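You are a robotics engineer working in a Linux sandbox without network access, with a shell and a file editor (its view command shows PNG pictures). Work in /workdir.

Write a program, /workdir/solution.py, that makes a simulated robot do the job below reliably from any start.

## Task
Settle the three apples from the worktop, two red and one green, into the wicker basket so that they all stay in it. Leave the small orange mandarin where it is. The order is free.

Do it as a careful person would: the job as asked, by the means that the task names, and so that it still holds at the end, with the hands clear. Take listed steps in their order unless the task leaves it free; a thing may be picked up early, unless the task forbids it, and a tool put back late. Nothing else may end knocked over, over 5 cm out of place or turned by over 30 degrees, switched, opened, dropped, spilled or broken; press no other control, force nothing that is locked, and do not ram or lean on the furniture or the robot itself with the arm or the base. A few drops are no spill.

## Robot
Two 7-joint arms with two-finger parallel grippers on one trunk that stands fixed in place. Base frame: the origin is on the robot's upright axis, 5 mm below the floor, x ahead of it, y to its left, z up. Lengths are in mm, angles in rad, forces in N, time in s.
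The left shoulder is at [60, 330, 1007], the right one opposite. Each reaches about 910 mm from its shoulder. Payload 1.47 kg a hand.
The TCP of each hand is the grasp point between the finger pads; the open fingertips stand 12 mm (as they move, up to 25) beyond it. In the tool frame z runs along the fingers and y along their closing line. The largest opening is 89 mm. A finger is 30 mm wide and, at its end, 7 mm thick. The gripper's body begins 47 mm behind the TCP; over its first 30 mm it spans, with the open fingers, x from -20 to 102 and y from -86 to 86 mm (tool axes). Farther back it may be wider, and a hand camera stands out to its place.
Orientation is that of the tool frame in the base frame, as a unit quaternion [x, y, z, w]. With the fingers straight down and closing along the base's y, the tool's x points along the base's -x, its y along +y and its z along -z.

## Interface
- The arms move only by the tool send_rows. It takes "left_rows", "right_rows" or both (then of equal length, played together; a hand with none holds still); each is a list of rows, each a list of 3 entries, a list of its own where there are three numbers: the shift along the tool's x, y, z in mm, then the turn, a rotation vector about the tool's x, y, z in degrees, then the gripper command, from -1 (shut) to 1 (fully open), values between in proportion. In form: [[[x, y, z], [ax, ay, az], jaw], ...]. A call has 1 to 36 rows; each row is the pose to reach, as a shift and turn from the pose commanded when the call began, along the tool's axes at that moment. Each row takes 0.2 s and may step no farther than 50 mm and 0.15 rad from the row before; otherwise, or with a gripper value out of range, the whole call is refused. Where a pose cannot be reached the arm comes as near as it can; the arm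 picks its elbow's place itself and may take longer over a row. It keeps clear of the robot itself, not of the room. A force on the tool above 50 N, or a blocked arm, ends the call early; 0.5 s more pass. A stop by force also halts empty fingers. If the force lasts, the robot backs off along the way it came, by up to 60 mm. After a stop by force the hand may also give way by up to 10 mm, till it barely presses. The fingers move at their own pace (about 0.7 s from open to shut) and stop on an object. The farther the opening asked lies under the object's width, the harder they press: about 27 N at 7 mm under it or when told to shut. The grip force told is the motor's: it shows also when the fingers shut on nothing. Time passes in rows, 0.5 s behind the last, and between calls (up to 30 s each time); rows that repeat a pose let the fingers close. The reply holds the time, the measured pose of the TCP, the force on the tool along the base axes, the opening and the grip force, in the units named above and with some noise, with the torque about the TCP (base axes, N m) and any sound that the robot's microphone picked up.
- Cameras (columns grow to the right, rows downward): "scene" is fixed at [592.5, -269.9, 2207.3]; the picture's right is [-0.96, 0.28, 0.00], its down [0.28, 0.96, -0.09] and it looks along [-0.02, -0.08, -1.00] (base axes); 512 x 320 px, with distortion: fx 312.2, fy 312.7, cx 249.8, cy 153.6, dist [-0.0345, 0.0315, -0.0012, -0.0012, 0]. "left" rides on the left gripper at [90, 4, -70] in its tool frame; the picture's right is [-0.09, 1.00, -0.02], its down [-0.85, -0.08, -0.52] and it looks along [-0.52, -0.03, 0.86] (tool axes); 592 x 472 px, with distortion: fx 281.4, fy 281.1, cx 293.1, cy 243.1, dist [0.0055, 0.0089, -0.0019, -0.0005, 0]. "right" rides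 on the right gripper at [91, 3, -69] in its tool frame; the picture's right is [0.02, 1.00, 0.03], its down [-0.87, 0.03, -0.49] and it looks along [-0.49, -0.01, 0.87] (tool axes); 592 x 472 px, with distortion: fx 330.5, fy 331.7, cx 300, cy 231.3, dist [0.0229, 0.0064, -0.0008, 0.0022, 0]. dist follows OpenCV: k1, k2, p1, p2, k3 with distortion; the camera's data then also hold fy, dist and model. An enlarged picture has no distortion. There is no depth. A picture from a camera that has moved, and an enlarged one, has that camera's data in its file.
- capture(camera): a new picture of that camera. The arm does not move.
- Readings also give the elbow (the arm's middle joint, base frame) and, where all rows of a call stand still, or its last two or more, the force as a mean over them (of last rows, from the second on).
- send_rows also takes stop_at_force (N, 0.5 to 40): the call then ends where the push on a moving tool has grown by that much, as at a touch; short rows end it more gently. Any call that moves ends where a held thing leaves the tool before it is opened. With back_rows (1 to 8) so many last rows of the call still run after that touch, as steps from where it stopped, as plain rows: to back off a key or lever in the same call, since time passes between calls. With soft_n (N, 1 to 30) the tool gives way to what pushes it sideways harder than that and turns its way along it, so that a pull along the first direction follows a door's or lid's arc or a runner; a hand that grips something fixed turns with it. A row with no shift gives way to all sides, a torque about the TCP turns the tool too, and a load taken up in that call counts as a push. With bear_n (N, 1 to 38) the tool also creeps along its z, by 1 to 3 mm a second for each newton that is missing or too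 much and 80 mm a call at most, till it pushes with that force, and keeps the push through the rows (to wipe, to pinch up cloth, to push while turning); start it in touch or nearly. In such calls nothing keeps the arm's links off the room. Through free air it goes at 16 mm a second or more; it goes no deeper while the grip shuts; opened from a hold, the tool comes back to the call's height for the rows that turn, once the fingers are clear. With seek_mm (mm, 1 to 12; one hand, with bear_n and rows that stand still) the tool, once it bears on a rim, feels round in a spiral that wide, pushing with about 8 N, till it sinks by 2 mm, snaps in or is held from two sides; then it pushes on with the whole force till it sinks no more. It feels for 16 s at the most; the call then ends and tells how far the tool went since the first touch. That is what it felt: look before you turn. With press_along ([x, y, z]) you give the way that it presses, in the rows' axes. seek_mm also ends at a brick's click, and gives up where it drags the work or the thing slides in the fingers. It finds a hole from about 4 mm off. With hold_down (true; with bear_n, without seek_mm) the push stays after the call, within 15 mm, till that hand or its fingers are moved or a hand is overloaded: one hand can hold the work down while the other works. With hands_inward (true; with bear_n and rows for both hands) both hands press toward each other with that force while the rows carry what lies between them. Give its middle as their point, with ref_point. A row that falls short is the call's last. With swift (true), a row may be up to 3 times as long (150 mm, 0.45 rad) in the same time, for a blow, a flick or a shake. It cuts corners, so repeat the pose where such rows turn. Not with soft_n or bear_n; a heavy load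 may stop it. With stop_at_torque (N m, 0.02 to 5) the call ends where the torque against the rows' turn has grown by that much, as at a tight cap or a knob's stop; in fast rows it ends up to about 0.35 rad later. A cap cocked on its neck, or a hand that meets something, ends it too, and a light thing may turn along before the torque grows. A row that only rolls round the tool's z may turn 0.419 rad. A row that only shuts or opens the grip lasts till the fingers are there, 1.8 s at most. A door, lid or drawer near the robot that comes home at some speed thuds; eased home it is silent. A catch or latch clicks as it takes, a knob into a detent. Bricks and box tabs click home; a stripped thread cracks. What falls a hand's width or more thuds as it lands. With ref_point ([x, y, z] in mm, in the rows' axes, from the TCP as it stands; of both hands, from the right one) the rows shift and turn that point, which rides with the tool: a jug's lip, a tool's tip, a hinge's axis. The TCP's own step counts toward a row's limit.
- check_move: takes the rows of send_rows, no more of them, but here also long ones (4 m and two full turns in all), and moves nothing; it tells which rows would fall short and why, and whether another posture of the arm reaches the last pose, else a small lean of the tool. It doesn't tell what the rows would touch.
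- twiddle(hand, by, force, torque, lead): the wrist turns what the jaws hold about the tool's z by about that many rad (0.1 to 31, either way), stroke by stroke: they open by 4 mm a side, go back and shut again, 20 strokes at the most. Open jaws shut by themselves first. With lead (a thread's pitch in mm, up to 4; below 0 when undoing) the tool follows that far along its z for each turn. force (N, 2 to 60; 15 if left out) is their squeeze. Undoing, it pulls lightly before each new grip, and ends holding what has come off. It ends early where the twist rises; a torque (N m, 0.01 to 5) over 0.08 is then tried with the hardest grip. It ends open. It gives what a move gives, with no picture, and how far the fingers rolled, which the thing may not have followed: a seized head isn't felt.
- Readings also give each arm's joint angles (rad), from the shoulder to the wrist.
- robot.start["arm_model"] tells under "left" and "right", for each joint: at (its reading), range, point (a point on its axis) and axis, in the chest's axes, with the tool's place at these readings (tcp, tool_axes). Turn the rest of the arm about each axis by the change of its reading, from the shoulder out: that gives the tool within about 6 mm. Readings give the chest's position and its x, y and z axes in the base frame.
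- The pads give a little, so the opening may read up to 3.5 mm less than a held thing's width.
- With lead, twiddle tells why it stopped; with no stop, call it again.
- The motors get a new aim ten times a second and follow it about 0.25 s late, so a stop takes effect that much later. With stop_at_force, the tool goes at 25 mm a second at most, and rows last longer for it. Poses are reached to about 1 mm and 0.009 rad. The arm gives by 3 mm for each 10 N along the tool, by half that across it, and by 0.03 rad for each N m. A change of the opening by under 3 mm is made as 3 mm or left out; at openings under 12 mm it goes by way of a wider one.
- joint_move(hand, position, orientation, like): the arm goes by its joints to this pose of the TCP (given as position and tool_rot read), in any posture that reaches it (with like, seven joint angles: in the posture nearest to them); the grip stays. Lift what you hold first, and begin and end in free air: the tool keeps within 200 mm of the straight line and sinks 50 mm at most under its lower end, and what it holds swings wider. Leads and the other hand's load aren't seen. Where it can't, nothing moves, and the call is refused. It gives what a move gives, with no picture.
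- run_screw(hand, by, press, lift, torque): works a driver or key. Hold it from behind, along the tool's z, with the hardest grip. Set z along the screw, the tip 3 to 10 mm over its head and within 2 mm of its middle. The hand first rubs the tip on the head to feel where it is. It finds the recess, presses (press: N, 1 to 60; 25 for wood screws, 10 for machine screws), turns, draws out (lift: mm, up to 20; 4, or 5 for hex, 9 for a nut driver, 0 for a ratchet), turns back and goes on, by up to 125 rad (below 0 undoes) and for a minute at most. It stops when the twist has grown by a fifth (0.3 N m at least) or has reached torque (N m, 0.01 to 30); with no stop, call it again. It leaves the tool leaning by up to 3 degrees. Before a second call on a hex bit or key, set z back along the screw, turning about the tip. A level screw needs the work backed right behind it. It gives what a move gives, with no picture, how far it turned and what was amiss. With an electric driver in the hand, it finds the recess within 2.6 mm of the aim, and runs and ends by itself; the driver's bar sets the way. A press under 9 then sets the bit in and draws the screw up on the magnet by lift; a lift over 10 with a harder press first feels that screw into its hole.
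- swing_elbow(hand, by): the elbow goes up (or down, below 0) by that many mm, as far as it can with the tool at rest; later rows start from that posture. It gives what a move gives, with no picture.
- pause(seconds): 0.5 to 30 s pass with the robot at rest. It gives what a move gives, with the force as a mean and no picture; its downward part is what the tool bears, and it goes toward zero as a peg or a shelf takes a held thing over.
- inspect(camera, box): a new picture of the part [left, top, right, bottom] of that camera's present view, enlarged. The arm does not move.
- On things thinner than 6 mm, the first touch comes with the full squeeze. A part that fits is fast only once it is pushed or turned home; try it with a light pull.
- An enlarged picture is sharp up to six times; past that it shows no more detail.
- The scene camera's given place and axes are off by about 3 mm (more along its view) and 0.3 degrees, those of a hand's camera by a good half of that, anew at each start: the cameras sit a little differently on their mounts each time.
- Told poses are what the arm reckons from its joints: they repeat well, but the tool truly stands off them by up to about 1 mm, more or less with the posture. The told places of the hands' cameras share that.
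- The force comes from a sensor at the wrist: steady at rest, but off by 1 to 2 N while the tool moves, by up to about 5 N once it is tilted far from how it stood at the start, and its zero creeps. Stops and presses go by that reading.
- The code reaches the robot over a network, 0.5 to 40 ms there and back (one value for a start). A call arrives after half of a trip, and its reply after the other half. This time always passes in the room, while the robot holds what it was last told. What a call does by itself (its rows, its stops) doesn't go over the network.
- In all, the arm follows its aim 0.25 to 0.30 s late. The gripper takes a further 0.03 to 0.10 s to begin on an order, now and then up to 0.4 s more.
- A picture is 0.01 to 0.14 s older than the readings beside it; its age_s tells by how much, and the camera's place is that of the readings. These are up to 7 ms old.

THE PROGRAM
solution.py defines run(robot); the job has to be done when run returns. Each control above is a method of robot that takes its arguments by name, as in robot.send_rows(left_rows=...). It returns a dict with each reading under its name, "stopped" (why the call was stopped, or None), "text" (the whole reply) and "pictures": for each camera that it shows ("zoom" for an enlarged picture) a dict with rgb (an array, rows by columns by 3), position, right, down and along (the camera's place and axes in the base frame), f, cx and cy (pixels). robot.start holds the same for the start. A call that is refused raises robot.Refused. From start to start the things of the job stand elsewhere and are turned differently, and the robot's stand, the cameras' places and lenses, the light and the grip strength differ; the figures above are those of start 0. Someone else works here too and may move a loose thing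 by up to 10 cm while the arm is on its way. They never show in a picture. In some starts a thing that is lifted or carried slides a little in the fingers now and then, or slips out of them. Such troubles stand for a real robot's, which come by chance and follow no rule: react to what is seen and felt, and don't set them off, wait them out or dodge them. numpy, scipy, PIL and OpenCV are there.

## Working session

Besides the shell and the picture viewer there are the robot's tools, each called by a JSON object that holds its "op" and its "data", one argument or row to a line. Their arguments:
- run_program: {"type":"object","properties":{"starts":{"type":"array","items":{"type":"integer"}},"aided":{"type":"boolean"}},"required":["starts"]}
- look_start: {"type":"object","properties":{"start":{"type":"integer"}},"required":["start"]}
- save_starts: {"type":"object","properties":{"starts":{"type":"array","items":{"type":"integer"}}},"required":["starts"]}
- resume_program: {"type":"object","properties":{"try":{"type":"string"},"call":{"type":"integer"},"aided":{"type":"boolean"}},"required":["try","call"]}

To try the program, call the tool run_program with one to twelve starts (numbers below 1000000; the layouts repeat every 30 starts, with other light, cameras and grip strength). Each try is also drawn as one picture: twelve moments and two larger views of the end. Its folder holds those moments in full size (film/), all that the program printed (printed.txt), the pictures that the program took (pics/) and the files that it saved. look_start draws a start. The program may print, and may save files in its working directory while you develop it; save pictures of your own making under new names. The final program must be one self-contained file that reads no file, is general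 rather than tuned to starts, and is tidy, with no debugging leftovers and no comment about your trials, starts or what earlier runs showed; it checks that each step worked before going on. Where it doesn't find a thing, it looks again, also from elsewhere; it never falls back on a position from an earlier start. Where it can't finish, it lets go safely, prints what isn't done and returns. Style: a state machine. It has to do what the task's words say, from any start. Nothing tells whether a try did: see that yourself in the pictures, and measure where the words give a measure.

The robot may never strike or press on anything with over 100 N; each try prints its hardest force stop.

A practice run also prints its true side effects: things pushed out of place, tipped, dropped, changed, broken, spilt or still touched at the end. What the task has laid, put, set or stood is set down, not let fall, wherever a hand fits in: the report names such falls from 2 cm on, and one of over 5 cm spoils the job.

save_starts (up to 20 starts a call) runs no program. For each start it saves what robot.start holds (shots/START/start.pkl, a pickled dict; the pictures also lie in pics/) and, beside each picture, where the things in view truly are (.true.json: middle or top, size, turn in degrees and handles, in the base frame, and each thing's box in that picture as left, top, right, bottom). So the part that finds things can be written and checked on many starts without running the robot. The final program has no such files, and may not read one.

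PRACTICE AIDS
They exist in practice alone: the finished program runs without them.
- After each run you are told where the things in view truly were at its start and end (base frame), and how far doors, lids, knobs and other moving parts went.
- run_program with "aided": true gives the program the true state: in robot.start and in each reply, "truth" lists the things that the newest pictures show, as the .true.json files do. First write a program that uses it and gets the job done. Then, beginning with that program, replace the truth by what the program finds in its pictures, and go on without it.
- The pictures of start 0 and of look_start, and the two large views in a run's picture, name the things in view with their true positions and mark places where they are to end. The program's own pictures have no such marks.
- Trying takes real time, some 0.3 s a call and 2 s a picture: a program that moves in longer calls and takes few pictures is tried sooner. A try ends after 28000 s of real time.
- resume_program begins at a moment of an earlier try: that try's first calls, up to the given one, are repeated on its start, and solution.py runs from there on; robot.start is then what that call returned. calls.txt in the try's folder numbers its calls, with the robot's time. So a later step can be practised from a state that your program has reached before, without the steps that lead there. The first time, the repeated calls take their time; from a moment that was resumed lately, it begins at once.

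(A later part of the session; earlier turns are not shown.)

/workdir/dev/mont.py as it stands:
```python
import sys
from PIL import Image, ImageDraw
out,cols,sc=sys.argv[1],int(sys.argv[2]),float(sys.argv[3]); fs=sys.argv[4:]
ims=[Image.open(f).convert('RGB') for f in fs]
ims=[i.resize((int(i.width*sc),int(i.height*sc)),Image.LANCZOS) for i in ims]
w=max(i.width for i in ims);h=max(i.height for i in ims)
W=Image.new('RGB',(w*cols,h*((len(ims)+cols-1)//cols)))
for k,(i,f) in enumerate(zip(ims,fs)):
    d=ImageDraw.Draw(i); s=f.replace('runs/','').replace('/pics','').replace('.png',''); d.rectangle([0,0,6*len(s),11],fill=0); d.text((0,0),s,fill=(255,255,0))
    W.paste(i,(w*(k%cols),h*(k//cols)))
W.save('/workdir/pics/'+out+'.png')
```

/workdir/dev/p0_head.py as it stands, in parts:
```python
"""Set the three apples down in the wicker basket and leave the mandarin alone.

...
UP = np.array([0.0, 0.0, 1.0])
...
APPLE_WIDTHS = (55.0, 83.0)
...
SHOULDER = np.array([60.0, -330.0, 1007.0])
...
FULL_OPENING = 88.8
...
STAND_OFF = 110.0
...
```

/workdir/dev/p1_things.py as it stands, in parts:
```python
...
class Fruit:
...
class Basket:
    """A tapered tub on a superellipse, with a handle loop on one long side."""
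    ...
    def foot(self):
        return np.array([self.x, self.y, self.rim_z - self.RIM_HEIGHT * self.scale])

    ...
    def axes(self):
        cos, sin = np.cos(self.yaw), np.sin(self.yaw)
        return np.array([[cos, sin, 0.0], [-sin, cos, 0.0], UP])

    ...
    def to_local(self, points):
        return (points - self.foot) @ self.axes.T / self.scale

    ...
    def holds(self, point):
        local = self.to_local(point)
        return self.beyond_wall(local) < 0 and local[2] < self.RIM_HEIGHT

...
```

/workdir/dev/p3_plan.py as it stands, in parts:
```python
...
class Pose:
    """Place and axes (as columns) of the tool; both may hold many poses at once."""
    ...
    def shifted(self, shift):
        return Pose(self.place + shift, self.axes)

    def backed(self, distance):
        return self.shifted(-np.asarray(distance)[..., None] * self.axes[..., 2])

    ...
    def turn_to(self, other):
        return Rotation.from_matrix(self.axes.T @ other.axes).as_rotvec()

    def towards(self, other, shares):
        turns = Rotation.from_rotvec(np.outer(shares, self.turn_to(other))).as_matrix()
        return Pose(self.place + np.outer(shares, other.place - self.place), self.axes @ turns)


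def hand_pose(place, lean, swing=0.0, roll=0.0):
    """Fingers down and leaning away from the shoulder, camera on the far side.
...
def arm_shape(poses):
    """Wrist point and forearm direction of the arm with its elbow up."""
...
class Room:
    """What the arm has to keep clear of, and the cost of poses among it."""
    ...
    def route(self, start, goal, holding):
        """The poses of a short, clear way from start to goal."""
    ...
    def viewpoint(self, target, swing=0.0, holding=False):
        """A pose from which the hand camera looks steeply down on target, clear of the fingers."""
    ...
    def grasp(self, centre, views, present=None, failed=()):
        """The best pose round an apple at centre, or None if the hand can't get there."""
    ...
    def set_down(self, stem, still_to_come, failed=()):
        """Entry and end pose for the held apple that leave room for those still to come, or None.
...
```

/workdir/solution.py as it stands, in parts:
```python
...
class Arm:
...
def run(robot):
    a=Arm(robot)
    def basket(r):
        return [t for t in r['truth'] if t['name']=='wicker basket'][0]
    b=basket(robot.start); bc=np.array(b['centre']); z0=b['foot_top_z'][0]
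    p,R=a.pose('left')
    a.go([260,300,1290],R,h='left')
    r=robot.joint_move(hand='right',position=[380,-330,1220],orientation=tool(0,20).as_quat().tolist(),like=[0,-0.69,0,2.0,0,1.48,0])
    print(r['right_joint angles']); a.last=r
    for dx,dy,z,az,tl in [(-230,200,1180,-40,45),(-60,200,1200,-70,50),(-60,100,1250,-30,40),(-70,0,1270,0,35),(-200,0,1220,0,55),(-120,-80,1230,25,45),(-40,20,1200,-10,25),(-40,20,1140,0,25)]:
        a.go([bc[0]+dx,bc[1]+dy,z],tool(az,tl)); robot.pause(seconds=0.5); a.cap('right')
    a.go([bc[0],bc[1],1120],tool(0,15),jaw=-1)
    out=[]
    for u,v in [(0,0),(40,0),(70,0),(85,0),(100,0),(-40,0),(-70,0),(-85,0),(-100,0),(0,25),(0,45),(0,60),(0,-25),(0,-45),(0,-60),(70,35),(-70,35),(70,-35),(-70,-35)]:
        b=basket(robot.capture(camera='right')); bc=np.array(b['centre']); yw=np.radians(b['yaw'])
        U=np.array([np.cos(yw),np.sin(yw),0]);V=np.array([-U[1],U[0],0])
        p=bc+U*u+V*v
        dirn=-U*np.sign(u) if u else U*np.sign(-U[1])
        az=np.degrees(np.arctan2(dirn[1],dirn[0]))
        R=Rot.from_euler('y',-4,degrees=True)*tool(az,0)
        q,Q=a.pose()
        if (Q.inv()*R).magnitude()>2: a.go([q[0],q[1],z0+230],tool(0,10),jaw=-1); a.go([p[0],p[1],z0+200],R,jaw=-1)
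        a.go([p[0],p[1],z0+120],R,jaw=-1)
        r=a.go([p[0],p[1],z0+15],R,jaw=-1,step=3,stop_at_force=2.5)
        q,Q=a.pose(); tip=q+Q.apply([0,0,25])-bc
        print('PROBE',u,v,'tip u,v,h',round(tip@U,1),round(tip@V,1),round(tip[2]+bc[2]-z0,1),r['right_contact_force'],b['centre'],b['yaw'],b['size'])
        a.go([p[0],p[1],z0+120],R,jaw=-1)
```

```bash
cd /workdir/dev; cat > p4_arm.py <<'E'
# ---------------------------------------------------------------- moves

class Arm:
    """Moves of one hand in the base frame, and its latest readings."""
    MOST_ROWS = 36

    def __init__(self, robot, hand):
        self.robot, self.hand = robot, hand
        self.reading = robot.start
        self.jaw = 1.0

    @property
    def pose(self):
        return Pose(np.array(self.reading[f"{self.hand}_position"], float),
                    Rotation.from_quat(self.reading[f"{self.hand}_tool_rot"]).as_matrix())

    @property
    def opening(self):
        return self.reading[f"{self.hand}_width"]

    @property
    def holding(self):
        return self.jaw < 0 and APPLE_WIDTHS[0] < self.opening < APPLE_WIDTHS[1]

    @property
    def wrist_flipped(self):
        return abs(self.reading[f"{self.hand}_joint angles"][4]) > 1.7

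    def is_at(self, pose):
        here = self.pose
        return np.linalg.norm(here.place - pose.place) < 8 and np.linalg.norm(here.turn_to(pose)) < 0.07

    def send(self, rows, **stops):
        self.reading = self.robot.send_rows(**{f"{self.hand}_rows": rows}, **stops)

    def follow(self, way, step=40.0, **stops):
        """Go through the poses of way by rows of at most step mm; True if the hand got to the last."""
        poses, last = [], self.pose
        for goal in way:
            count = max(np.linalg.norm(goal.place - last.place) / step, np.linalg.norm(last.turn_to(goal)) / 0.12)
            strides = np.ones(int(count) + 1)
            if not stops:
                strides = np.r_[0.4, strides, 0.4]
            poses += last.towards(goal, np.cumsum(strides) / strides.sum())
            last = goal
        poses.append(last)
        base = self.pose
        for first in range(0, len(poses), self.MOST_ROWS):
            part = poses[first:first + self.MOST_ROWS]
            self.send([[((pose.place - base.place) @ base.axes).tolist(),
                        np.degrees(base.turn_to(pose)).tolist(), self.jaw] for pose in part], **stops)
            base = part[-1]
            if self.reading["stopped"] or not self.is_at(base):
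                return False
        return True

    def feel_to(self, pose, step=5.0, force=3.0):
        """Go slowly towards pose; True if the hand got there without a touch."""
        return self.follow([pose], step, stop_at_force=force)

    def set_opening(self, width):
        self.jaw = float(np.clip(2 * width / FULL_OPENING - 1, -1, 1))
        self.send([[[0, 0, 0], [0, 0, 0], self.jaw]] * 3)

    def reposture(self, pose):
        """Go to pose by the joints, with the elbow up and the wrist unflipped."""
        self.reading = self.robot.joint_move(
            hand=self.hand, position=pose.place.tolist(), like=[0, -0.7, 0, 2.0, 0, 1.4, 0],
            orientation=Rotation.from_matrix(pose.axes).as_quat().tolist())

    def wait(self, seconds):
        self.reading = self.robot.pause(seconds=seconds)

    def picture(self, camera):
        self.reading = self.robot.capture(camera=camera)
        return self.reading["pictures"][camera]


E
cat > aided.py <<'E'
import pickle
class V:
    def sees_past(s,p): return np.ones(p.shape[:-1],bool)
def run(robot):
    arm,left=Arm(robot,'right'),Arm(robot,'left'); data=[]
    def log(tag,ok=None):
        r=arm.reading; w,f=arm_shape(arm.pose)
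        print(f"{r['t']:.1f}",tag,ok,arm.pose.place.round(),'w',r['right_width'],'F',r['right_contact_force'],'J',np.round(r['right_joint angles'],2).tolist(),'model',round(np.linalg.norm(w-SHOULDER)),round(float(np.arccos(f@arm.pose.axes[:,2])),2),(r['stopped'] or '')[:110])
    def look(tag):
        p=arm.picture('right'); r=arm.reading
        data.append(dict(tag=tag,pic=p,truth=r['truth'],place=arm.pose.place,axes=arm.pose.axes,opening=arm.opening,holding=arm.holding))
        return r['truth']
    def bask(T):
        b=[t for t in T if t['name']=='wicker basket'][0];sc=b['size'][0]/335;yw=np.radians(b['yaw']);z=b['foot_top_z'][0]
        return Basket(b['centre'][0]-6*np.sin(yw),b['centre'][1]+6*np.cos(yw),z+143*sc,yw,sc,(1,))
    def fruit(T): return [Fruit('red' if t['name']=='apple' else 'orange',np.array(t['centre'])) for t in T if t['name'] in('apple','mandarin')]
    B=bask(robot.start['truth']); room=Room(B.foot[2],B,fruit(robot.start['truth']))
    def travel(goal,tag):
        ok=arm.follow(room.route(arm.pose,goal,arm.holding),30 if arm.holding else 42); log(tag,ok); return ok
    left.follow([Pose(np.array([260,330,left.pose.place[2]]),left.pose.axes)])
    arm.reposture(hand_pose([370,-330,1230],25)); log('ready')
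    try:
      for sw in (-25,25):
        travel(room.viewpoint(B.foot+100*UP,sw),'bview'); look('basket')
      for n in range(7):
        F=fruit(robot.capture(camera='scene')['truth'])
        travel(room.viewpoint(np.array([540,-180,room.worktop+32])),'survey'); F+=fruit(look('survey'))
        travel(room.viewpoint(np.array([720,-100,room.worktop+32])),'survey'); F+=fruit(look('survey'))
        G=[]
        for f in F[::-1]:
            if all(np.linalg.norm(f.centre-g.centre)>20 for g in G): G.append(f)
        out=[f for f in G if f.colour=='red' and not room.basket.holds(f.centre) and f.centre[2]>800]
        if not out: break
        a=min(out,key=lambda f:np.linalg.norm(f.centre-SHOULDER)); room.fruit=[f for f in G if f is not a]
        for k in range(3):
            g=room.grasp(a.centre,[V()]); travel(g.backed(STAND_OFF),'standoff')
            b=min([f for f in fruit(look('standoff')) if f.colour=='red'],key=lambda f:np.linalg.norm(f.centre-a.centre))
            d=np.linalg.norm(a.centre-b.centre); a=b
            if d<3: break
            print('MOVED',d); room.fruit=[f for f in room.fruit if np.linalg.norm(f.centre-a.centre)>20]
        log('down',arm.feel_to(g)); look('around'); arm.set_opening(0); log('closed')
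        stem=g.axes.T@UP
        log('lift',arm.follow([g.shifted(20*UP),g.backed(STAND_OFF)],25))
        if arm.holding: travel(room.viewpoint(room.basket.foot+100*UP,holding=True),'carry')
        if arm.holding:
            T=look('held'); room.basket=bask(T)
            print('in hand',[((f.centre-arm.pose.place)@arm.pose.axes).round() for f in fruit(T) if np.linalg.norm(f.centre-arm.pose.place)<60])
            room.fruit=[f for f in fruit(T) if room.basket.holds(f.centre)]
            en,e=room.set_down(stem,len(out)-1); print('spot',room.basket.to_local(e.place).round(),e.place.round())
            travel(en,'entry'); look('entry')
        if arm.holding:
            ok=arm.feel_to(en.towards(e,[0.93])[0]); log('lower',ok)
            if ok: log('touch',arm.feel_to(en.towards(e,[1.08])[0],2))
            look('landed'); here=arm.pose
            arm.set_opening(arm.opening+10); log('open')
            log('out',arm.follow([en],20))
        arm.set_opening(FULL_OPENING)
        travel(room.viewpoint(room.basket.foot+100*UP),'bview'); T=look('verify'); room.basket=bask(T)
        print([(t['name'],t['centre'],t['tilt']) for t in T if t['name'] in('apple','wicker basket')])
      print(robot.check_move(right_rows=[[[0,0,400],[0,0,0],1]]))
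    finally:
      pickle.dump(data,open('data.pkl','wb'))
E
cat p0_head.py p1_things.py p3_plan.py p4_arm.py aided.py > ../solution.py
```

```text
(no output)
```

{"op": "run_program", "data": {
  "starts": [0,6,13],
  "aided": true
}}

```text
start 0: the program crashed; ended at 9 s after 4 calls; force stops 0; side effects: none; picture: runs/005_start0/film.png
truly, at the start (base frame, mm): apple middle [636.0, -217.0, 954.0], turned -175.0 degrees; wicker basket middle [669.0, -653.0, 1015.0], turned 98.0 degrees; apple middle [601.0, 3.0, 955.0], turned -110.0 degrees; apple middle [427.0, -311.0, 947.0], turned 111.0 degrees; mandarin middle [470.0, 63.0, 937.0], turned -111.0 degrees; milk jug middle [761.0, 18.0, 1408.0], turned -80.0 degrees
truly, at the end (base frame, mm): apple middle [636.0, -217.0, 954.0], turned -175.0 degrees; wicker basket middle [669.0, -653.0, 1015.0], turned 98.0 degrees; apple middle [601.0, 3.0, 955.0], turned -110.0 degrees; apple middle [427.0, -311.0, 947.0], turned 111.0 degrees; wipes packet middle [439.0, -528.0, 940.0], turned -87.0 degrees; tea tray middle [936.0, -475.0, 1116.0], turned -90.0 degrees; kitchen scale tare button middle [492.0, 325.0, 961.0], slid to -0.0 (shut 0.0, open 2.0); spread tub middle [566.0, 386.0, 991.0], turned -90.0 degrees
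truly, parts that move: kitchen scale tare button slides from 0 (shut) to 2 (open) mm: -0 at the start, -0 to -0 on the way, -0 at the end
6.3 ready None [ 370. -330. 1230.] w 88.8 F [-0.2, 0.4, -0.2] J [-0.01, -0.78, 0.0, 2.07, 0.0, 1.42, -0.01] model 437 1.42 
9.3 bview True [ 578. -542. 1236.] w 88.8 F [0.0, 0.0, 0.2] J [-0.4, -0.1, 0.15, 1.64, -0.46, 1.07, 0.8] model 529 1.08 
Traceback (most recent call last):
  File "solution.py", line 466, in run
    travel(room.viewpoint(B.foot+100*UP,sw),'bview'); look('basket')
                                                      ~~~~^^^^^^^^^^
  File "solution.py", line 453, in look
    data.append(dict(tag=tag,pic=p,truth=r['truth'],place=arm.pose.place,axes=arm.pose.axes,opening=arm.opening,holding=arm.holding))
                                                          ^^^^^^^^
  File "solution.py", line 378, in pose
    return Pose(np.array(self.reading[f"{self.hand}_position"], float),
                         ~~~~~~~~~~~~^^^^^^^^^^^^^^^^^^^^^^^^^
KeyError: 'right_position'

start 6: the program crashed; ended at 9 s after 4 calls; force stops 0; side effects: none; picture: runs/005_start6/film.png
truly, at the start (base frame, mm): apple middle [667.0, -221.0, 945.0], turned -139.0 degrees; wicker basket middle [766.0, -630.0, 1005.0], turned 92.0 degrees; apple middle [850.0, -17.0, 945.0], turned -177.0 degrees; apple middle [550.0, -281.0, 937.0], turned 17.0 degrees; mandarin middle [488.0, 11.0, 928.0], turned -116.0 degrees
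truly, at the end (base frame, mm): apple middle [667.0, -221.0, 945.0], turned -139.0 degrees; wicker basket middle [766.0, -630.0, 1005.0], turned 92.0 degrees; apple middle [850.0, -17.0, 945.0], turned -177.0 degrees; apple middle [550.0, -281.0, 937.0], turned 17.0 degrees; wipes packet middle [503.0, -553.0, 931.0], turned -86.0 degrees; tea tray middle [999.0, -486.0, 1104.0], turned -89.0 degrees; kitchen scale tare button middle [534.0, 301.0, 951.0], slid to -0.0 (shut 0.0, open 2.0)
truly, parts that move: kitchen scale tare button slides from 0 (shut) to 2 (open) mm: -0 at the start, -0 to -0 on the way, -0 at the end
6.4 ready None [ 370. -330. 1230.] w 89.0 F [0.0, -0.1, -0.1] J [-0.01, -0.78, 0.01, 2.07, 0.0, 1.42, -0.0] model 437 1.42 
9.4 bview True [ 666. -525. 1224.] w 89.0 F [0.3, 0.1, 0.0] J [-0.28, 0.17, 0.11, 1.35, -0.48, 1.08, 0.78] model 576 1.07 
Traceback (most recent call last):
  File "solution.py", line 466, in run
    travel(room.viewpoint(B.foot+100*UP,sw),'bview'); look('basket')
                                                      ~~~~^^^^^^^^^^
  File "solution.py", line 453, in look
    data.append(dict(tag=tag,pic=p,truth=r['truth'],place=arm.pose.place,axes=arm.pose.axes,opening=arm.opening,holding=arm.holding))
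                                                          ^^^^^^^^
  File "solution.py", line 378, in pose
    return Pose(np.array(self.reading[f"{self.hand}_position"], float),
                         ~~~~~~~~~~~~^^^^^^^^^^^^^^^^^^^^^^^^^
KeyError: 'right_position'

start 13: the program crashed; ended at 10 s after 4 calls; force stops 0; side effects: none; picture: runs/005_start13/film.png
truly, at the start (base frame, mm): apple middle [632.0, -135.0, 941.0], turned 53.0 degrees; wicker basket middle [598.0, -791.0, 1003.0], turned -87.0 degrees; apple middle [595.0, -358.0, 941.0], turned -103.0 degrees; apple middle [450.0, -334.0, 934.0], turned -151.0 degrees; mandarin middle [426.0, -64.0, 925.0], turned -148.0 degrees; raisins pack middle [535.0, 35.0, 959.0], turned -99.0 degrees; crumpled foil middle [613.0, 104.0, 1033.0], turned -89.0 degrees; milk jug middle [745.0, -99.0, 1400.0], turned -83.0 degrees; kitchen scale tare button middle [490.0, 219.0, 948.0], slid to -0.0 (shut 0.0, open 2.0)
truly, at the end (base frame, mm): apple middle [632.0, -135.0, 941.0], turned 53.0 degrees; wicker basket middle [598.0, -791.0, 1003.0], turned -87.0 degrees; apple middle [595.0, -358.0, 941.0], turned -103.0 degrees; apple middle [450.0, -334.0, 934.0], turned -151.0 degrees; wipes packet middle [400.0, -632.0, 927.0], turned -90.0 degrees; tea tray middle [899.0, -599.0, 1113.0], turned -93.0 degrees; kitchen scale tare button middle [490.0, 219.0, 948.0], slid to -0.0 (shut 0.0, open 2.0); spread tub middle [566.0, 277.0, 978.0], turned -93.0 degrees; filter basket middle [735.0, -1056.0, 1129.0], slid to 0.0 (shut 0.0, open 125.0); whisk switch middle [681.0, 402.0, 1152.0], turned to 0.0 degrees (shut 0.0, open 22.0)
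truly, parts that move: kitchen scale tare button slides from 0 (shut) to 2 (open) mm: -0 at the start, -0 to -0 on the way, -0 at the end; whisk switch turns from 0 (shut) to 22 (open) degrees: 0 at the start, 0 to 0 on the way, 0 at the end; filter basket slides from 0 (shut) to 125 (open) mm: 0 at the start, 0 to 0 on the way, 0 at the end
6.4 ready None [ 370. -330. 1230.] w 88.8 F [0.1, 0.1, 0.4] J [0.02, -0.79, -0.01, 2.07, -0.01, 1.42, 0.01] model 437 1.42 
9.6 bview True [ 545. -662. 1223.] w 88.8 F [0.2, 0.1, 0.4] J [-0.44, -0.01, -0.02, 1.58, -0.48, 1.05, 0.82] model 540 1.05 
Traceback (most recent call last):
  File "solution.py", line 466, in run
    travel(room.viewpoint(B.foot+100*UP,sw),'bview'); look('basket')
                                                      ~~~~^^^^^^^^^^
  File "solution.py", line 453, in look
    data.append(dict(tag=tag,pic=p,truth=r['truth'],place=arm.pose.place,axes=arm.pose.axes,opening=arm.opening,holding=arm.holding))
                                                          ^^^^^^^^
  File "solution.py", line 378, in pose
    return Pose(np.array(self.reading[f"{self.hand}_position"], float),
                         ~~~~~~~~~~~~^^^^^^^^^^^^^^^^^^^^^^^^^
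KeyError: 'right_position'
```

```bash
cd /workdir/dev; python3 - <<'E'
s=open('p4_arm.py').read()
s=s.replace('''        self.reading = self.robot.capture(camera=camera)
        return self.reading["pictures"][camera]''','''        return self.robot.capture(camera=camera)["pictures"][camera]''')
open('p4_arm.py','w').write(s)
s=open('aided.py').read()
s=s.replace("p=arm.picture('right'); r=arm.reading","r=robot.capture(camera='right'); p=r['pictures']['right']")
open('aided.py','w').write(s)
E
cat p0_head.py p1_things.py p3_plan.py p4_arm.py aided.py > ../solution.py
```

```text
(no output)
```

{"op": "run_program", "data": {
  "starts": [0,6,13],
  "aided": true
}}

```text
start 0: the program ran to its end; ended at 139 s after 81 calls; force stops 0; side effects: none; picture: runs/006_start0/film.png
truly, at the start (base frame, mm): apple middle [636.0, -217.0, 954.0], turned -175.0 degrees; wicker basket middle [669.0, -653.0, 1015.0], turned 98.0 degrees; apple middle [601.0, 3.0, 955.0], turned -110.0 degrees; apple middle [427.0, -311.0, 947.0], turned 111.0 degrees; mandarin middle [470.0, 63.0, 937.0], turned -111.0 degrees; milk jug middle [761.0, 18.0, 1408.0], turned -80.0 degrees
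truly, at the end (base frame, mm): apple middle [690.0, -738.0, 952.0], turned 130.0 degrees; wicker basket middle [669.0, -653.0, 1015.0], turned 98.0 degrees; apple middle [650.0, -578.0, 953.0], turned -178.0 degrees; apple middle [693.0, -649.0, 952.0], turned 86.0 degrees; milk jug middle [761.0, 18.0, 1408.0], turned -80.0 degrees; mandarin middle [470.0, 63.0, 937.0], turned -111.0 degrees; chopping board middle [706.0, -64.0, 919.0], turned -80.0 degrees; kitchen scale tare button middle [492.0, 325.0, 961.0], slid to -0.0 (shut 0.0, open 2.0); spread tub middle [566.0, 386.0, 991.0], turned -90.0 degrees; raisins pack middle [545.0, 143.0, 931.0], turned -96.0 degrees
truly, parts that move: kitchen scale tare button slides from 0 (shut) to 2 (open) mm: -0 at the start, -0 to -0 on the way, -0 at the end; filter basket slides from 0 (shut) to 125 (open) mm: 0 at the start, 0 to 0 on the way, 0 at the end
stopped in row 8 (right hand): the force on the tool changed by as much as was asked; the commanded pose now l
128.1 open None [ 654. -583.  958.] w 78.8 F [-0.2, -0.1, 0.5] J [-0.98, 0.5, 0.69, 1.6, -0.31, 0.88, 0.44] model 534 0.85 
131.1 out True [ 652. -584. 1122.] w 78.8 F [0.0, 0.1, 0.1] J [-0.87, 0.48, 0.67, 1.13, -0.26, 1.35, 0.39] model 606 1.33 
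134.5 bview True [ 539. -587. 1235.] w 88.8 F [0.1, 0.0, 0.1] J [-1.22, -0.3, 0.6, 1.82, 0.3, 0.88, -0.2] model 491 0.85 
[('apple', [690.0, -738.0, 952.0], 0), ('wicker basket', [669.0, -653.0, 1015.0], 0), ('apple', [650.0, -578.0, 953.0], 0), ('apple', [693.0, -649.0, 952.0], 0)]
137.7 survey True [ 410. -221. 1235.] w 88.8 F [-0.1, -0.4, 0.4] J [-0.64, -0.9, 0.43, 2.09, 0.66, 1.36, -0.53] model 421 1.14 
139.4 survey True [ 501. -176. 1235.] w 88.8 F [-0.4, -0.4, 0.5] J [-0.65, -0.79, 0.62, 2.15, 0.89, 0.92, -0.62] model 401 0.64 
{'stopped': None, 'text': 'every row is in reach', 'every row is in reach': '', 'truth': [{'name': 'apple', 'centre': [690.0, -738.0, 952.0], 'size': [72.0, 72.0, 63.0], 'yaw': 130.0, 'tilt': 0, 'foot_top_z': [921.0, 984.0]}, {'name': 'wicker basket', 'centre': [669.0, -653.0, 1015.0], 'size': [337.0, 226.0, 200.0], 'yaw': 98.0, 'tilt': 0, 'foot_top_z': [915.0, 1115.0]}, {'name': 'apple', 'centre': [650.0, -578.0, 953.0], 'size': [72.0, 72.0, 64.0], 'yaw': -178.0, 'tilt': 0, 'foot_top_z': [921.0, 985.0]}, {'name': 'apple', 'centre': [693.0, -649.0, 952.0], 'size': [72.0, 72.0, 63.0], 'yaw': 86.0, 'tilt': 0, 'foot_top_z': [921.0, 984.0]}, {'name': 'milk jug', 'centre': [761.0, 18.0, 1408.0], 'size': [122.0, 78.0, 97.0], 'yaw': -80.0, 'tilt': 0, 'foot_top_z': [1359.0, 1456.0], 'handles': [[770.0, -35.0, 1415.0]]}, {'name': 'mandarin', 'centre': [470.0, 63.0, 937.0], 'size': [61.0, 60.0, 44.0], 'yaw': -111.0, 'tilt': 0, 'foot_top_z': [915.0, 959.0]}, {'name': 'chopping board', 'centre': [706.0, -64.0, 919.0], 'size': [339.0, 286.0, 7.0], 'yaw': -80.0, 'tilt': 0, 'foot_top_z': [915.0, 923.0]}, {'name': 'kitchen scale tare button', 'centre': [492.0, 325.0, 961.0], 'handles': [[492.0, 325.0, 963.0]], 'moves': 'slides', 'axis': [0.0, 0.0, -1.0], 'now':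 -0.0, 'shut_open': [0.0, 2.0]}, {'name': 'spread tub', 'centre': [566.0, 386.0, 991.0], 'size': [143.0, 98.0, 62.0], 'yaw': -90.0, 'tilt': 0, 'foot_top_z': [960.0, 1023.0]}, {'name': 'raisins pack', 'centre': [545.0, 143.0, 931.0], 'size': [53.0, 32.0, 118.0], 'yaw': -96.0, 'tilt': 90, 'foot_top_z': [915.0, 947.0]}], 'pictures': {}}

start 6: the program ran to its end; ended at 144 s after 82 calls; force stops 0; side effects: none; picture: runs/006_start6/film.png
truly, at the start (base frame, mm): apple middle [667.0, -221.0, 945.0], turned -139.0 degrees; wicker basket middle [766.0, -630.0, 1005.0], turned 92.0 degrees; apple middle [850.0, -17.0, 945.0], turned -177.0 degrees; apple middle [550.0, -281.0, 937.0], turned 17.0 degrees; mandarin middle [488.0, 11.0, 928.0], turned -116.0 degrees
truly, at the end (base frame, mm): apple middle [798.0, -638.0, 943.0], turned -137.0 degrees; wicker basket middle [766.0, -630.0, 1005.0], turned 92.0 degrees; apple middle [786.0, -570.0, 948.0], turned 171.0 degrees; apple middle [746.0, -691.0, 943.0], turned -21.0 degrees; mandarin middle [488.0, 11.0, 928.0], turned -116.0 degrees; milk jug middle [810.0, 2.0, 1398.0], turned -79.0 degrees; chopping board middle [772.0, -98.0, 909.0], turned -99.0 degrees; raisins pack middle [591.0, 121.0, 920.0], turned -95.0 degrees; kitchen scale tare button middle [534.0, 301.0, 951.0], slid to -0.0 (shut 0.0, open 2.0); crumpled foil middle [664.0, 196.0, 1036.0], turned -85.0 degrees
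truly, parts that move: kitchen scale tare button slides from 0 (shut) to 2 (open) mm: -0 at the start, -0 to -0 on the way, -0 at the end; filter basket slides from 0 (shut) to 125 (open) mm: 0 at the start, 0 to 0 on the way, 0 at the end; pod drawer slides from 0 (shut) to 85 (open) mm: 0 at the start, 0 to 0 on the way, 0 at the end
pped in row 3 (right hand): the force on the tool changed by as much as was asked; the commanded pose now l
132.3 open None [ 771. -558.  956.] w 79.7 F [0.4, 0.5, 0.3] J [-2.99, -1.14, 1.88, 0.86, 1.15, 1.36, 0.43] model 627 1.09 
135.1 out True [ 748. -552. 1111.] w 79.7 F [0.1, 0.4, -0.3] J [-3.04, -0.96, 1.81, 0.7, 1.11, 1.52, 0.5] model 638 1.3 
139.0 bview True [ 630. -575. 1225.] w 88.3 F [0.4, 0.4, -0.1] J [-2.27, -0.62, 1.35, 1.52, 0.93, 1.11, -0.49] model 539 0.84 
[('apple', [798.0, -638.0, 943.0], 0), ('wicker basket', [766.0, -630.0, 1005.0], 0), ('apple', [786.0, -570.0, 948.0], 79), ('apple', [746.0, -691.0, 943.0], 0)]
142.2 survey True [ 409. -220. 1225.] w 88.3 F [0.1, 0.3, 0.0] J [-1.12, -1.13, 0.5, 2.09, 1.0, 1.66, -0.78] model 411 1.12 
144.0 survey True [ 501. -177. 1225.] w 88.3 F [0.0, 0.3, 0.0] J [-1.18, -1.15, 0.7, 2.14, 1.34, 1.36, -0.83] model 393 0.61 
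{'stopped': None, 'text': 'every row is in reach', 'every row is in reach': '', 'truth': [{'name': 'apple', 'centre': [798.0, -638.0, 943.0], 'size': [74.0, 74.0, 64.0], 'yaw': -137.0, 'tilt': 0, 'foot_top_z': [911.0, 975.0]}, {'name': 'wicker basket', 'centre': [766.0, -630.0, 1005.0], 'size': [335.0, 224.0, 199.0], 'yaw': 92.0, 'tilt': 0, 'foot_top_z': [905.0, 1104.0]}, {'name': 'apple', 'centre': [786.0, -570.0, 948.0], 'size': [74.0, 74.0, 65.0], 'yaw': 171.0, 'tilt': 79, 'foot_top_z': [897.0, 998.0]}, {'name': 'apple', 'centre': [746.0, -691.0, 943.0], 'size': [74.0, 74.0, 64.0], 'yaw': -21.0, 'tilt': 0, 'foot_top_z': [911.0, 975.0]}, {'name': 'mandarin', 'centre': [488.0, 11.0, 928.0], 'size': [59.0, 59.0, 45.0], 'yaw': -116.0, 'tilt': 0, 'foot_top_z': [905.0, 950.0]}, {'name': 'milk jug', 'centre': [810.0, 2.0, 1398.0], 'size': [122.0, 77.0, 97.0], 'yaw': -79.0, 'tilt': 0, 'foot_top_z': [1349.0, 1446.0], 'handles': [[821.0, -51.0, 1405.0]]}, {'name': 'chopping board', 'centre': [772.0, -98.0, 909.0], 'size': [335.0, 278.0, 7.0], 'yaw': -99.0, 'tilt': 0, 'foot_top_z': [905.0, 913.0]}, {'name': 'raisins pack', 'centre': [591.0, 121.0, 920.0], 'size': [49.0, 30.0, 124.0], 'yaw': -95.0, 'tilt': 90, 'foot_top_z': [905.0, 935.0]}, {'name': 'kitchen scale tare button', 'centre': [534.0, 301.0, 951.0], 'handles': [[534.0, 301.0, 953.0]], 'moves': 'slides', 'axis': [0.0, 0.0, -1.0], 'now': -0.0, 'shut_open': [0.0, 2.0]}, {'name': 'crumpled foil', 'centre': [664.0, 196.0, 1036.0], 'size': [90.0, 56.0, 52.0], 'yaw': -85.0, 'tilt': 0, 'foot_top_z': [1010.0, 1062.0]}], 'pictures': {}}

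start 13: the program ran to its end; ended at 148 s after 81 calls; force stops 0; side effects: none; picture: runs/006_start13/film.png
truly, at the start (base frame, mm): apple middle [632.0, -135.0, 941.0], turned 53.0 degrees; wicker basket middle [598.0, -791.0, 1003.0], turned -87.0 degrees; apple middle [595.0, -358.0, 941.0], turned -103.0 degrees; apple middle [450.0, -334.0, 934.0], turned -151.0 degrees; mandarin middle [426.0, -64.0, 925.0], turned -148.0 degrees; raisins pack middle [535.0, 35.0, 959.0], turned -99.0 degrees; crumpled foil middle [613.0, 104.0, 1033.0], turned -89.0 degrees; milk jug middle [745.0, -99.0, 1400.0], turned -83.0 degrees; kitchen scale tare button middle [490.0, 219.0, 948.0], slid to -0.0 (shut 0.0, open 2.0)
truly, at the end (base frame, mm): apple middle [629.0, -720.0, 939.0], turned -103.0 degrees; wicker basket middle [600.0, -792.0, 1003.0], turned -87.0 degrees; apple middle [570.0, -793.0, 940.0], turned -130.0 degrees; apple middle [639.0, -846.0, 939.0], turned 99.0 degrees; milk jug middle [745.0, -99.0, 1400.0], turned -83.0 degrees; mandarin middle [426.0, -64.0, 925.0], turned -148.0 degrees; raisins pack middle [535.0, 35.0, 959.0], turned -99.0 degrees; crumpled foil middle [613.0, 104.0, 1033.0], turned -89.0 degrees; black jug middle [795.0, -216.0, 1415.0], turned 177.0 degrees; chopping board middle [680.0, -191.0, 906.0], turned -87.0 degrees; wafers pack middle [690.0, 34.0, 981.0], turned -83.0 degrees; glass coffee pot middle [767.0, 32.0, 1424.0], turned -123.0 degrees; foil trays box middle [613.0, 104.0, 954.0], turned -89.0 degrees; glass coffee pot middle [854.0, -104.0, 1424.0], turned -113.0 degrees; kitchen scale tare button middle [490.0, 219.0, 948.0], slid to -0.0 (shut 0.0, open 2.0); spread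 tub middle [566.0, 277.0, 978.0], turned -93.0 degrees
truly, parts that move: kitchen scale tare button slides from 0 (shut) to 2 (open) mm: -0 at the start, -0 to -0 on the way, -0 at the end; whisk switch turns from 0 (shut) to 22 (open) degrees: 0 at the start, 0 to 0 on the way, 0 at the end; filter basket slides from 0 (shut) to 125 (open) mm: 0 at the start, 0 to 0 on the way, 0 at the end; coffee maker switch turns from 0 (shut) to 22 (open) degrees: 0 at the start, 0 to 0 on the way, 0 at the end
e', 'centre': [629.0, -720.0, 939.0], 'size': [73.0, 73.0, 63.0], 'yaw': -103.0, 'tilt': 0, 'foot_top_z': [908.0, 971.0]}, {'name': 'wicker basket', 'centre': [600.0, -792.0, 1003.0], 'size': [341.0, 228.0, 202.0], 'yaw': -87.0, 'tilt': 0, 'foot_top_z': [902.0, 1104.0]}, {'name': 'apple', 'centre': [570.0, -793.0, 940.0], 'size': [73.0, 73.0, 64.0], 'yaw': -130.0, 'tilt': 0, 'foot_top_z': [908.0, 972.0]}, {'name': 'apple', 'centre': [639.0, -846.0, 939.0], 'size': [73.0, 73.0, 63.0], 'yaw': 99.0, 'tilt': 0, 'foot_top_z': [908.0, 971.0]}, {'name': 'milk jug', 'centre': [745.0, -99.0, 1400.0], 'size': [135.0, 86.0, 107.0], 'yaw': -83.0, 'tilt': 0, 'foot_top_z': [1346.0, 1453.0], 'handles': [[753.0, -159.0, 1408.0]]}, {'name': 'mandarin', 'centre': [426.0, -64.0, 925.0], 'size': [62.0, 62.0, 46.0], 'yaw': -148.0, 'tilt': 0, 'foot_top_z': [902.0, 948.0]}, {'name': 'raisins pack', 'centre': [535.0, 35.0, 959.0], 'size': [52.0, 31.0, 115.0], 'yaw': -99.0, 'tilt': 0, 'foot_top_z': [902.0, 1017.0]}, {'name': 'crumpled foil', 'centre': [613.0, 104.0, 1033.0], 'size': [90.0, 56.0, 52.0], 'yaw': -89.0, 'tilt': 0, 'foot_top_z': [1007.0, 1059.0]}, {'name': 'black jug', 'centre': [795.0, -216.0, 1415.0], 'size': [151.0, 104.0, 139.0], 'yaw': 177.0, 'tilt': 0, 'foot_top_z': [1346.0,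 1485.0], 'handles': [[727.0, -213.0, 1426.0]]}, {'name': 'chopping board', 'centre': [680.0, -191.0, 906.0], 'size': [338.0, 291.0, 8.0], 'yaw': -87.0, 'tilt': 0, 'foot_top_z': [902.0, 909.0]}, {'name': 'wafers pack', 'centre': [690.0, 34.0, 981.0], 'size': [48.0, 34.0, 158.0], 'yaw': -83.0, 'tilt': 0, 'foot_top_z': [902.0, 1060.0]}, {'name': 'glass coffee pot', 'centre': [767.0, 32.0, 1424.0], 'size': [129.0, 84.0, 157.0], 'yaw': -123.0, 'tilt': 0, 'foot_top_z': [1346.0, 1502.0], 'handles': [[736.0, -16.0, 1437.0]]}, {'name': 'foil trays box', 'centre': [613.0, 104.0, 954.0], 'size': [85.0, 60.0, 105.0], 'yaw': -89.0, 'tilt': 0, 'foot_top_z': [902.0, 1007.0]}, {'name': 'glass coffee pot', 'centre': [854.0, -104.0, 1424.0], 'size': [129.0, 84.0, 157.0], 'yaw': -113.0, 'tilt': 0, 'foot_top_z': [1346.0, 1502.0], 'handles': [[832.0, -157.0, 1437.0]]}, {'name': 'kitchen scale tare button', 'centre': [490.0, 219.0, 948.0], 'handles': [[490.0, 219.0, 949.0]], 'moves': 'slides', 'axis': [0.0, 0.0, -1.0], 'now': -0.0, 'shut_open': [0.0, 2.0]}, {'name': 'spread tub', 'centre': [566.0, 277.0, 978.0], 'size': [143.0, 98.0, 62.0], 'yaw': -93.0, 'tilt': 0, 'foot_top_z': [947.0, 1009.0]}], 'pictures': {}}
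```

```bash
cd /workdir; cut -c1-190 runs/006_start6/printed.txt; grep -E 'touch|closed|spot|lower|hand |False|MOVED' runs/006_start{0,13}/printed.txt -h | cut -c1-170; ls runs/006_start6
```

```text
6.4 ready None [ 370. -330. 1230.] w 89.0 F [0.0, -0.1, -0.3] J [-0.01, -0.78, 0.01, 2.07, 0.0, 1.42, 0.0] model 437 1.42 
9.4 bview True [ 666. -523. 1225.] w 89.0 F [0.2, 0.1, -0.3] J [-0.27, 0.17, 0.1, 1.36, -0.48, 1.08, 0.78] model 576 1.07 
12.2 bview True [ 619. -634. 1225.] w 89.0 F [0.0, 0.2, 0.0] J [-0.65, 0.17, 0.02, 1.36, 0.45, 1.07, -0.76] model 576 1.07 
15.8 survey True [ 408. -221. 1225.] w 89.0 F [0.1, 0.0, -0.1] J [-0.4, -0.86, 0.35, 2.16, 0.52, 1.24, -0.42] model 408 1.11 
17.5 survey True [ 502. -176. 1225.] w 89.0 F [0.0, 0.0, -0.1] J [-0.4, -0.7, 0.52, 2.2, 0.69, 0.77, -0.49] model 395 0.62 
19.9 standoff True [ 520. -284. 1042.] w 89.0 F [0.2, 0.3, 0.3] J [-0.69, -0.36, 0.7, 2.18, 0.31, 0.98, -0.24] model 407 0.94 
25.1 down True [ 550. -281.  937.] w 89.0 F [0.1, -0.1, 0.1] J [-0.73, -0.1, 0.82, 2.3, 0.13, 0.63, -0.09] model 380 0.63 
26.7 closed None [ 550. -281.  938.] w 71.7 F [-0.2, 0.0, 2.4] J [-0.73, -0.1, 0.82, 2.3, 0.12, 0.63, -0.08] model 380 0.63 
29.3 lift True [ 520. -284. 1042.] w 71.7 F [0.0, 0.1, -1.7] J [-0.7, -0.36, 0.7, 2.17, 0.3, 0.99, -0.24] model 409 0.95 
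32.8 carry True [ 645. -583. 1174.] w 71.7 F [0.0, 0.3, -1.8] J [-0.94, 0.07, 0.56, 1.69, -0.06, 0.7, 0.04] model 520 0.7 
in hand [array([-1., -1.,  0.])]
spot [-56.  14.  40.] [ 748. -687.  945.]
35.4 entry True [ 712. -631. 1112.] w 71.7 F [0.3, 0.2, -1.1] J [-0.52, 0.78, 0.45, 0.66, -0.6, 1.44, 0.23] model 643 1.39 
43.0 lower True [ 746. -682.  957.] w 71.7 F [0.0, 0.0, -1.6] J [-0.58, 0.94, 0.39, 0.83, -0.62, 1.11, 0.27] model 633 1.05 
45.0 touch False [ 748. -685.  949.] w 71.7 F [0.6, 0.0, 0.3] J [-0.58, 0.96, 0.38, 0.81, -0.61, 1.1, 0.26] model 634 1.04 stopped in row 7 (right hand): the force on the tool changed by as 
46.4 open None [ 748. -685.  949.] w 81.6 F [-0.1, -0.6, 0.1] J [-0.58, 0.96, 0.38, 0.82, -0.61, 1.1, 0.27] model 633 1.03 
49.3 out True [ 712. -631. 1111.] w 81.6 F [0.2, -0.3, 0.1] J [-0.51, 0.75, 0.39, 0.7, -0.54, 1.41, 0.22] model 641 1.36 
52.6 bview True [ 630. -574. 1225.] w 88.3 F [0.3, 0.3, 0.1] J [-0.91, 0.02, 0.51, 1.59, -0.02, 0.83, 0.02] model 539 0.83 
[('apple', [667.0, -221.0, 945.0], 0), ('wicker basket', [766.0, -630.0, 1005.0], 0), ('apple', [850.0, -17.0, 945.0], 0), ('apple', [746.0, -691.0, 943.0], 0)]
55.8 survey True [ 411. -220. 1224.] w 88.3 F [0.1, 0.2, 0.0] J [-0.5, -0.88, 0.4, 2.14, 0.58, 1.27, -0.47] model 411 1.11 
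57.6 survey True [ 502. -177. 1225.] w 88.3 F [-0.3, 0.4, 0.1] J [-0.5, -0.74, 0.57, 2.2, 0.77, 0.81, -0.54] model 394 0.62 
61.2 standoff True [ 623. -217. 1047.] w 88.3 F [0.0, 0.1, 0.5] J [-1.49, -0.31, 1.6, 1.92, 0.29, 0.8, 0.1] model 471 0.79 
66.5 down True [ 667. -220.  944.] w 88.3 F [-0.2, 0.4, 0.3] J [-1.96, -0.52, 2.04, 1.9, 0.56, 0.64, -0.07] model 472 0.57 
67.9 closed None [ 667. -221.  945.] w 72.0 F [0.0, 0.2, 2.5] J [-1.96, -0.52, 2.04, 1.9, 0.56, 0.64, -0.07] model 472 0.57 
70.5 lift True [ 622. -217. 1045.] w 72.0 F [-0.1, 0.2, -1.5] J [-1.49, -0.3, 1.61, 1.92, 0.27, 0.81, 0.12] model 470 0.79 
74.3 carry True [ 648. -582. 1176.] w 71.0 F [0.0, 0.3, -1.6] J [-1.52, 0.17, 1.21, 1.66, -0.27, 0.73, 0.16] model 523 0.71 
in hand [array([-2.,  1.,  2.])]
spot [ -0. -42.  40.] [ 802. -629.  945.]
76.6 entry True [ 709. -617. 1110.] w 71.0 F [0.1, 0.5, -1.6] J [-1.16, 0.66, 1.08, 1.26, -0.55, 0.98, -0.3] model 588 0.91 
85.2 lower True [ 795. -628.  957.] w 71.0 F [0.1, 0.2, -1.5] J [-0.87, 1.01, 0.88, 1.02, -0.72, 0.82, -0.28] model 614 0.73 
86.9 touch False [ 798. -628.  952.] w 71.0 F [1.0, 0.6, 0.3] J [-0.85, 1.03, 0.87, 1.0, -0.72, 0.82, -0.29] model 617 0.73 stopped in row 6 (right hand): the force on the tool changed by as
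88.3 open None [ 798. -628.  952.] w 81.3 F [0.0, -0.5, -0.3] J [-0.85, 1.03, 0.87, 1.0, -0.72, 0.82, -0.29] model 617 0.73 
91.5 out True [ 710. -617. 1111.] w 81.3 F [0.0, 0.2, 0.0] J [-1.14, 0.65, 1.07, 1.25, -0.54, 0.99, -0.3] model 589 0.92 
95.0 bview True [ 630. -575. 1225.] w 89.0 F [-0.1, 0.4, 0.0] J [-1.61, 0.05, 1.24, 1.59, -0.08, 0.83, 0.04] model 538 0.83 
[('apple', [797.0, -635.0, 943.0], 0), ('wicker basket', [766.0, -630.0, 1005.0], 0), ('apple', [850.0, -17.0, 945.0], 0), ('apple', [746.0, -691.0, 943.0], 0)]
98.2 survey True [ 409. -220. 1227.] w 89.0 F [0.0, 0.0, -0.1] J [-0.85, -1.0, 0.48, 2.11, 0.82, 1.47, -0.66] model 412 1.12 
100.0 survey True [ 501. -177. 1224.] w 89.0 F [-0.1, 0.3, 0.1] J [-0.89, -0.95, 0.7, 2.16, 1.12, 1.08, -0.74] model 393 0.61 
104.7 standoff True [ 761.   -2. 1008.] w 89.0 F [0.0, 0.4, -0.1] J [-1.78, -1.37, 1.6, 1.36, 1.16, 0.62, 0.25] model 573 0.61 
110.1 down True [849. -17. 945.] w 89.0 F [-0.1, 0.3, 0.4] J [-2.17, -1.5, 1.65, 0.88, 1.13, 0.61, 0.42] model 627 0.57 
111.7 closed None [850. -17. 945.] w 70.7 F [-0.6, 0.2, 0.3] J [-2.18, -1.5, 1.65, 0.88, 1.12, 0.61, 0.42] model 628 0.57 
114.4 lift True [ 760.   -4. 1007.] w 70.7 F [0.0, 0.2, -1.7] J [-1.78, -1.38, 1.59, 1.36, 1.18, 0.63, 0.24] model 572 0.61 
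120.0 carry True [ 648. -582. 1175.] w 69.1 F [0.1, 0.4, -1.7] J [-2.31, -0.67, 1.44, 1.6, 1.01, 1.01, -0.56] model 523 0.7 
in hand [array([-4., -1.,  4.])]
spot [ 70. -14.  40.] [ 772. -560.  945.]
122.6 entry True [ 749. -552. 1111.] w 69.1 F [0.0, 0.3, -1.4] J [-3.06, -0.96, 1.83, 0.67, 1.1, 1.53, 0.51] model 640 1.32 
129.8 lower True [ 771. -558.  957.] w 69.1 F [0.1, 0.3, -1.6] J [-2.98, -1.14, 1.88, 0.89, 1.15, 1.35, 0.42] model 625 1.07 
131.0 touch False [ 771. -558.  956.] w 69.1 F [0.4, 0.6, 0.4] J [-2.99, -1.14, 1.88, 0.86, 1.15, 1.36, 0.43] model 627 1.09 stopped in row 3 (right hand): the force on the tool changed by a
132.3 open None [ 771. -558.  956.] w 79.7 F [0.4, 0.5, 0.3] J [-2.99, -1.14, 1.88, 0.86, 1.15, 1.36, 0.43] model 627 1.09 
135.1 out True [ 748. -552. 1111.] w 79.7 F [0.1, 0.4, -0.3] J [-3.04, -0.96, 1.81, 0.7, 1.11, 1.52, 0.5] model 638 1.3 
139.0 bview True [ 630. -575. 1225.] w 88.3 F [0.4, 0.4, -0.1] J [-2.27, -0.62, 1.35, 1.52, 0.93, 1.11, -0.49] model 539 0.84 
[('apple', [798.0, -638.0, 943.0], 0), ('wicker basket', [766.0, -630.0, 1005.0], 0), ('apple', [786.0, -570.0, 948.0], 79), ('apple', [746.0, -691.0, 943.0], 0)]
142.2 survey True [ 409. -220. 1225.] w 88.3 F [0.1, 0.3, 0.0] J [-1.12, -1.13, 0.5, 2.09, 1.0, 1.66, -0.78] model 411 1.12 
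144.0 survey True [ 501. -177. 1225.] w 88.3 F [0.0, 0.3, 0.0] J [-1.18, -1.15, 0.7, 2.14, 1.34, 1.36, -0.83] model 393 0.61 
{'stopped': None, 'text': 'every row is in reach', 'every row is in reach': '', 'truth': [{'name': 'apple', 'centre': [798.0, -638.0, 943.0], 'size': [74.0, 74.0, 64.0], 'yaw': -137.0, 'tilt
26.2 closed None [ 427. -311.  948.] w 68.0 F [-0.4, -0.1, 0.4] J [-0.3, -0.56, 0.35, 2.67, 0.29, 0.74, -0.22] model 275 0.71 
in hand [array([-1.,  1.,  1.])]
spot [  0. -28.  40.] [ 691. -650.  955.]
42.1 lower True [ 691. -650.  967.] w 68.0 F [0.0, -0.2, -1.6] J [-0.64, 0.55, 0.19, 1.44, 0.03, 0.75, -0.04] model 563 0.76 
44.3 touch False [ 691. -650.  957.] w 68.0 F [0.5, -0.2, 0.2] J [-0.64, 0.56, 0.18, 1.46, 0.03, 0.73, -0.05] model 561 0.74 stopped in row 8 (right hand): the force on t
66.1 closed None [ 637. -216.  955.] w 70.5 F [-0.7, -0.6, 2.5] J [-0.58, 0.24, 0.84, 2.01, -0.52, 0.61, 0.65] model 445 0.55 
in hand [array([-1.,  1.,  0.])]
spot [-84. -14.  40.] [ 689. -736.  955.]
82.4 lower True [ 688. -735.  966.] w 70.5 F [-0.5, -0.3, -1.2] J [-0.69, 0.7, 0.28, 1.26, -0.66, 0.83, 0.95] model 588 0.77 
84.8 touch False [ 689. -735.  955.] w 70.5 F [-0.1, 0.3, -1.2] J [-0.69, 0.7, 0.27, 1.27, -0.67, 0.81, 0.96] model 586 0.75 stopped in row 9 (right hand): the force on t
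107.7 closed None [601.   3. 955.] w 68.9 F [0.6, 0.4, 2.6] J [-0.3, 0.49, 0.98, 1.82, -0.64, 0.68, 0.41] model 486 0.57 
in hand [array([0., 2., 1.])]
spot [70.  0. 40.] [ 653. -584.  955.]
124.6 lower True [ 654. -583.  967.] w 68.9 F [0.1, -0.1, -0.9] J [-0.99, 0.49, 0.7, 1.59, -0.3, 0.9, 0.44] model 537 0.88 
126.8 touch False [ 653. -583.  958.] w 68.9 F [-0.1, 0.0, 0.7] J [-0.99, 0.5, 0.69, 1.62, -0.31, 0.87, 0.44] model 532 0.84 stopped in row 8 (right hand): the force on t
27.5 closed None [ 450. -334.  934.] w 71.0 F [0.1, -0.2, 0.3] J [-0.5, -0.47, 0.49, 2.62, 0.35, 0.68, -0.26] model 288 0.65 
in hand [array([0., 0., 0.])]
spot [56. 28. 39.] [ 635. -846.  942.]
45.6 lower True [ 634. -842.  954.] w 71.0 F [0.1, 0.0, -1.4] J [-0.72, 0.9, 0.11, 0.88, -0.37, 1.04, 1.5] model 630 1.03 
47.4 touch False [ 635. -845.  946.] w 71.0 F [0.3, 0.4, 0.1] J [-0.72, 0.92, 0.11, 0.86, -0.36, 1.03, 1.5] model 631 1.02 stopped in row 7 (right hand): the force on the
71.6 closed None [ 595. -357.  942.] w 71.3 F [0.0, 0.1, 2.6] J [-0.66, 0.08, 0.62, 2.13, -0.08, 0.67, 0.05] model 422 0.66 
in hand [array([-1.,  1.,  0.])]
spot [  0. -28.  39.] [ 578. -793.  942.]
87.5 lower True [ 577. -794.  954.] w 71.3 F [0.2, -0.3, -1.3] J [-0.88, 0.75, 0.3, 1.06, -0.31, 1.23, -0.11] model 613 1.21 
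89.7 touch False [ 578. -793.  944.] w 71.3 F [-0.1, 0.1, 0.3] J [-0.87, 0.77, 0.3, 1.05, -0.3, 1.24, -0.12] model 614 1.21 stopped in row 8 (right hand): the force on th
113.3 closed None [ 632. -135.  942.] w 71.3 F [-1.2, -0.6, 3.0] J [-0.25, 0.29, 0.56, 1.93, 0.12, 0.61, -0.67] model 471 0.65 
in hand [array([0., 1., 0.])]
spot [-56.  14.  39.] [ 617. -734.  942.]
131.5 lower True [ 617. -733.  954.] w 71.3 F [0.6, -0.4, -2.0] J [-0.8, 0.7, 0.28, 1.15, -0.19, 1.17, 1.4] model 604 1.16 
133.4 touch False [ 617. -734.  947.] w 71.3 F [0.3, 0.2, 0.0] J [-0.8, 0.7, 0.27, 1.16, -0.19, 1.15, 1.4] model 602 1.14 stopped in row 7 (right hand): the force on the 
calls.txt
data.pkl
film
film.png
pics
printed.txt
solution.py
```

```bash
cd /workdir; python3 dev/mont.py a 5 0.62 $(ls runs/006_start6/pics/*_right.png | sed -n '2,11p;20,29p')
```

```text
(no output)
```

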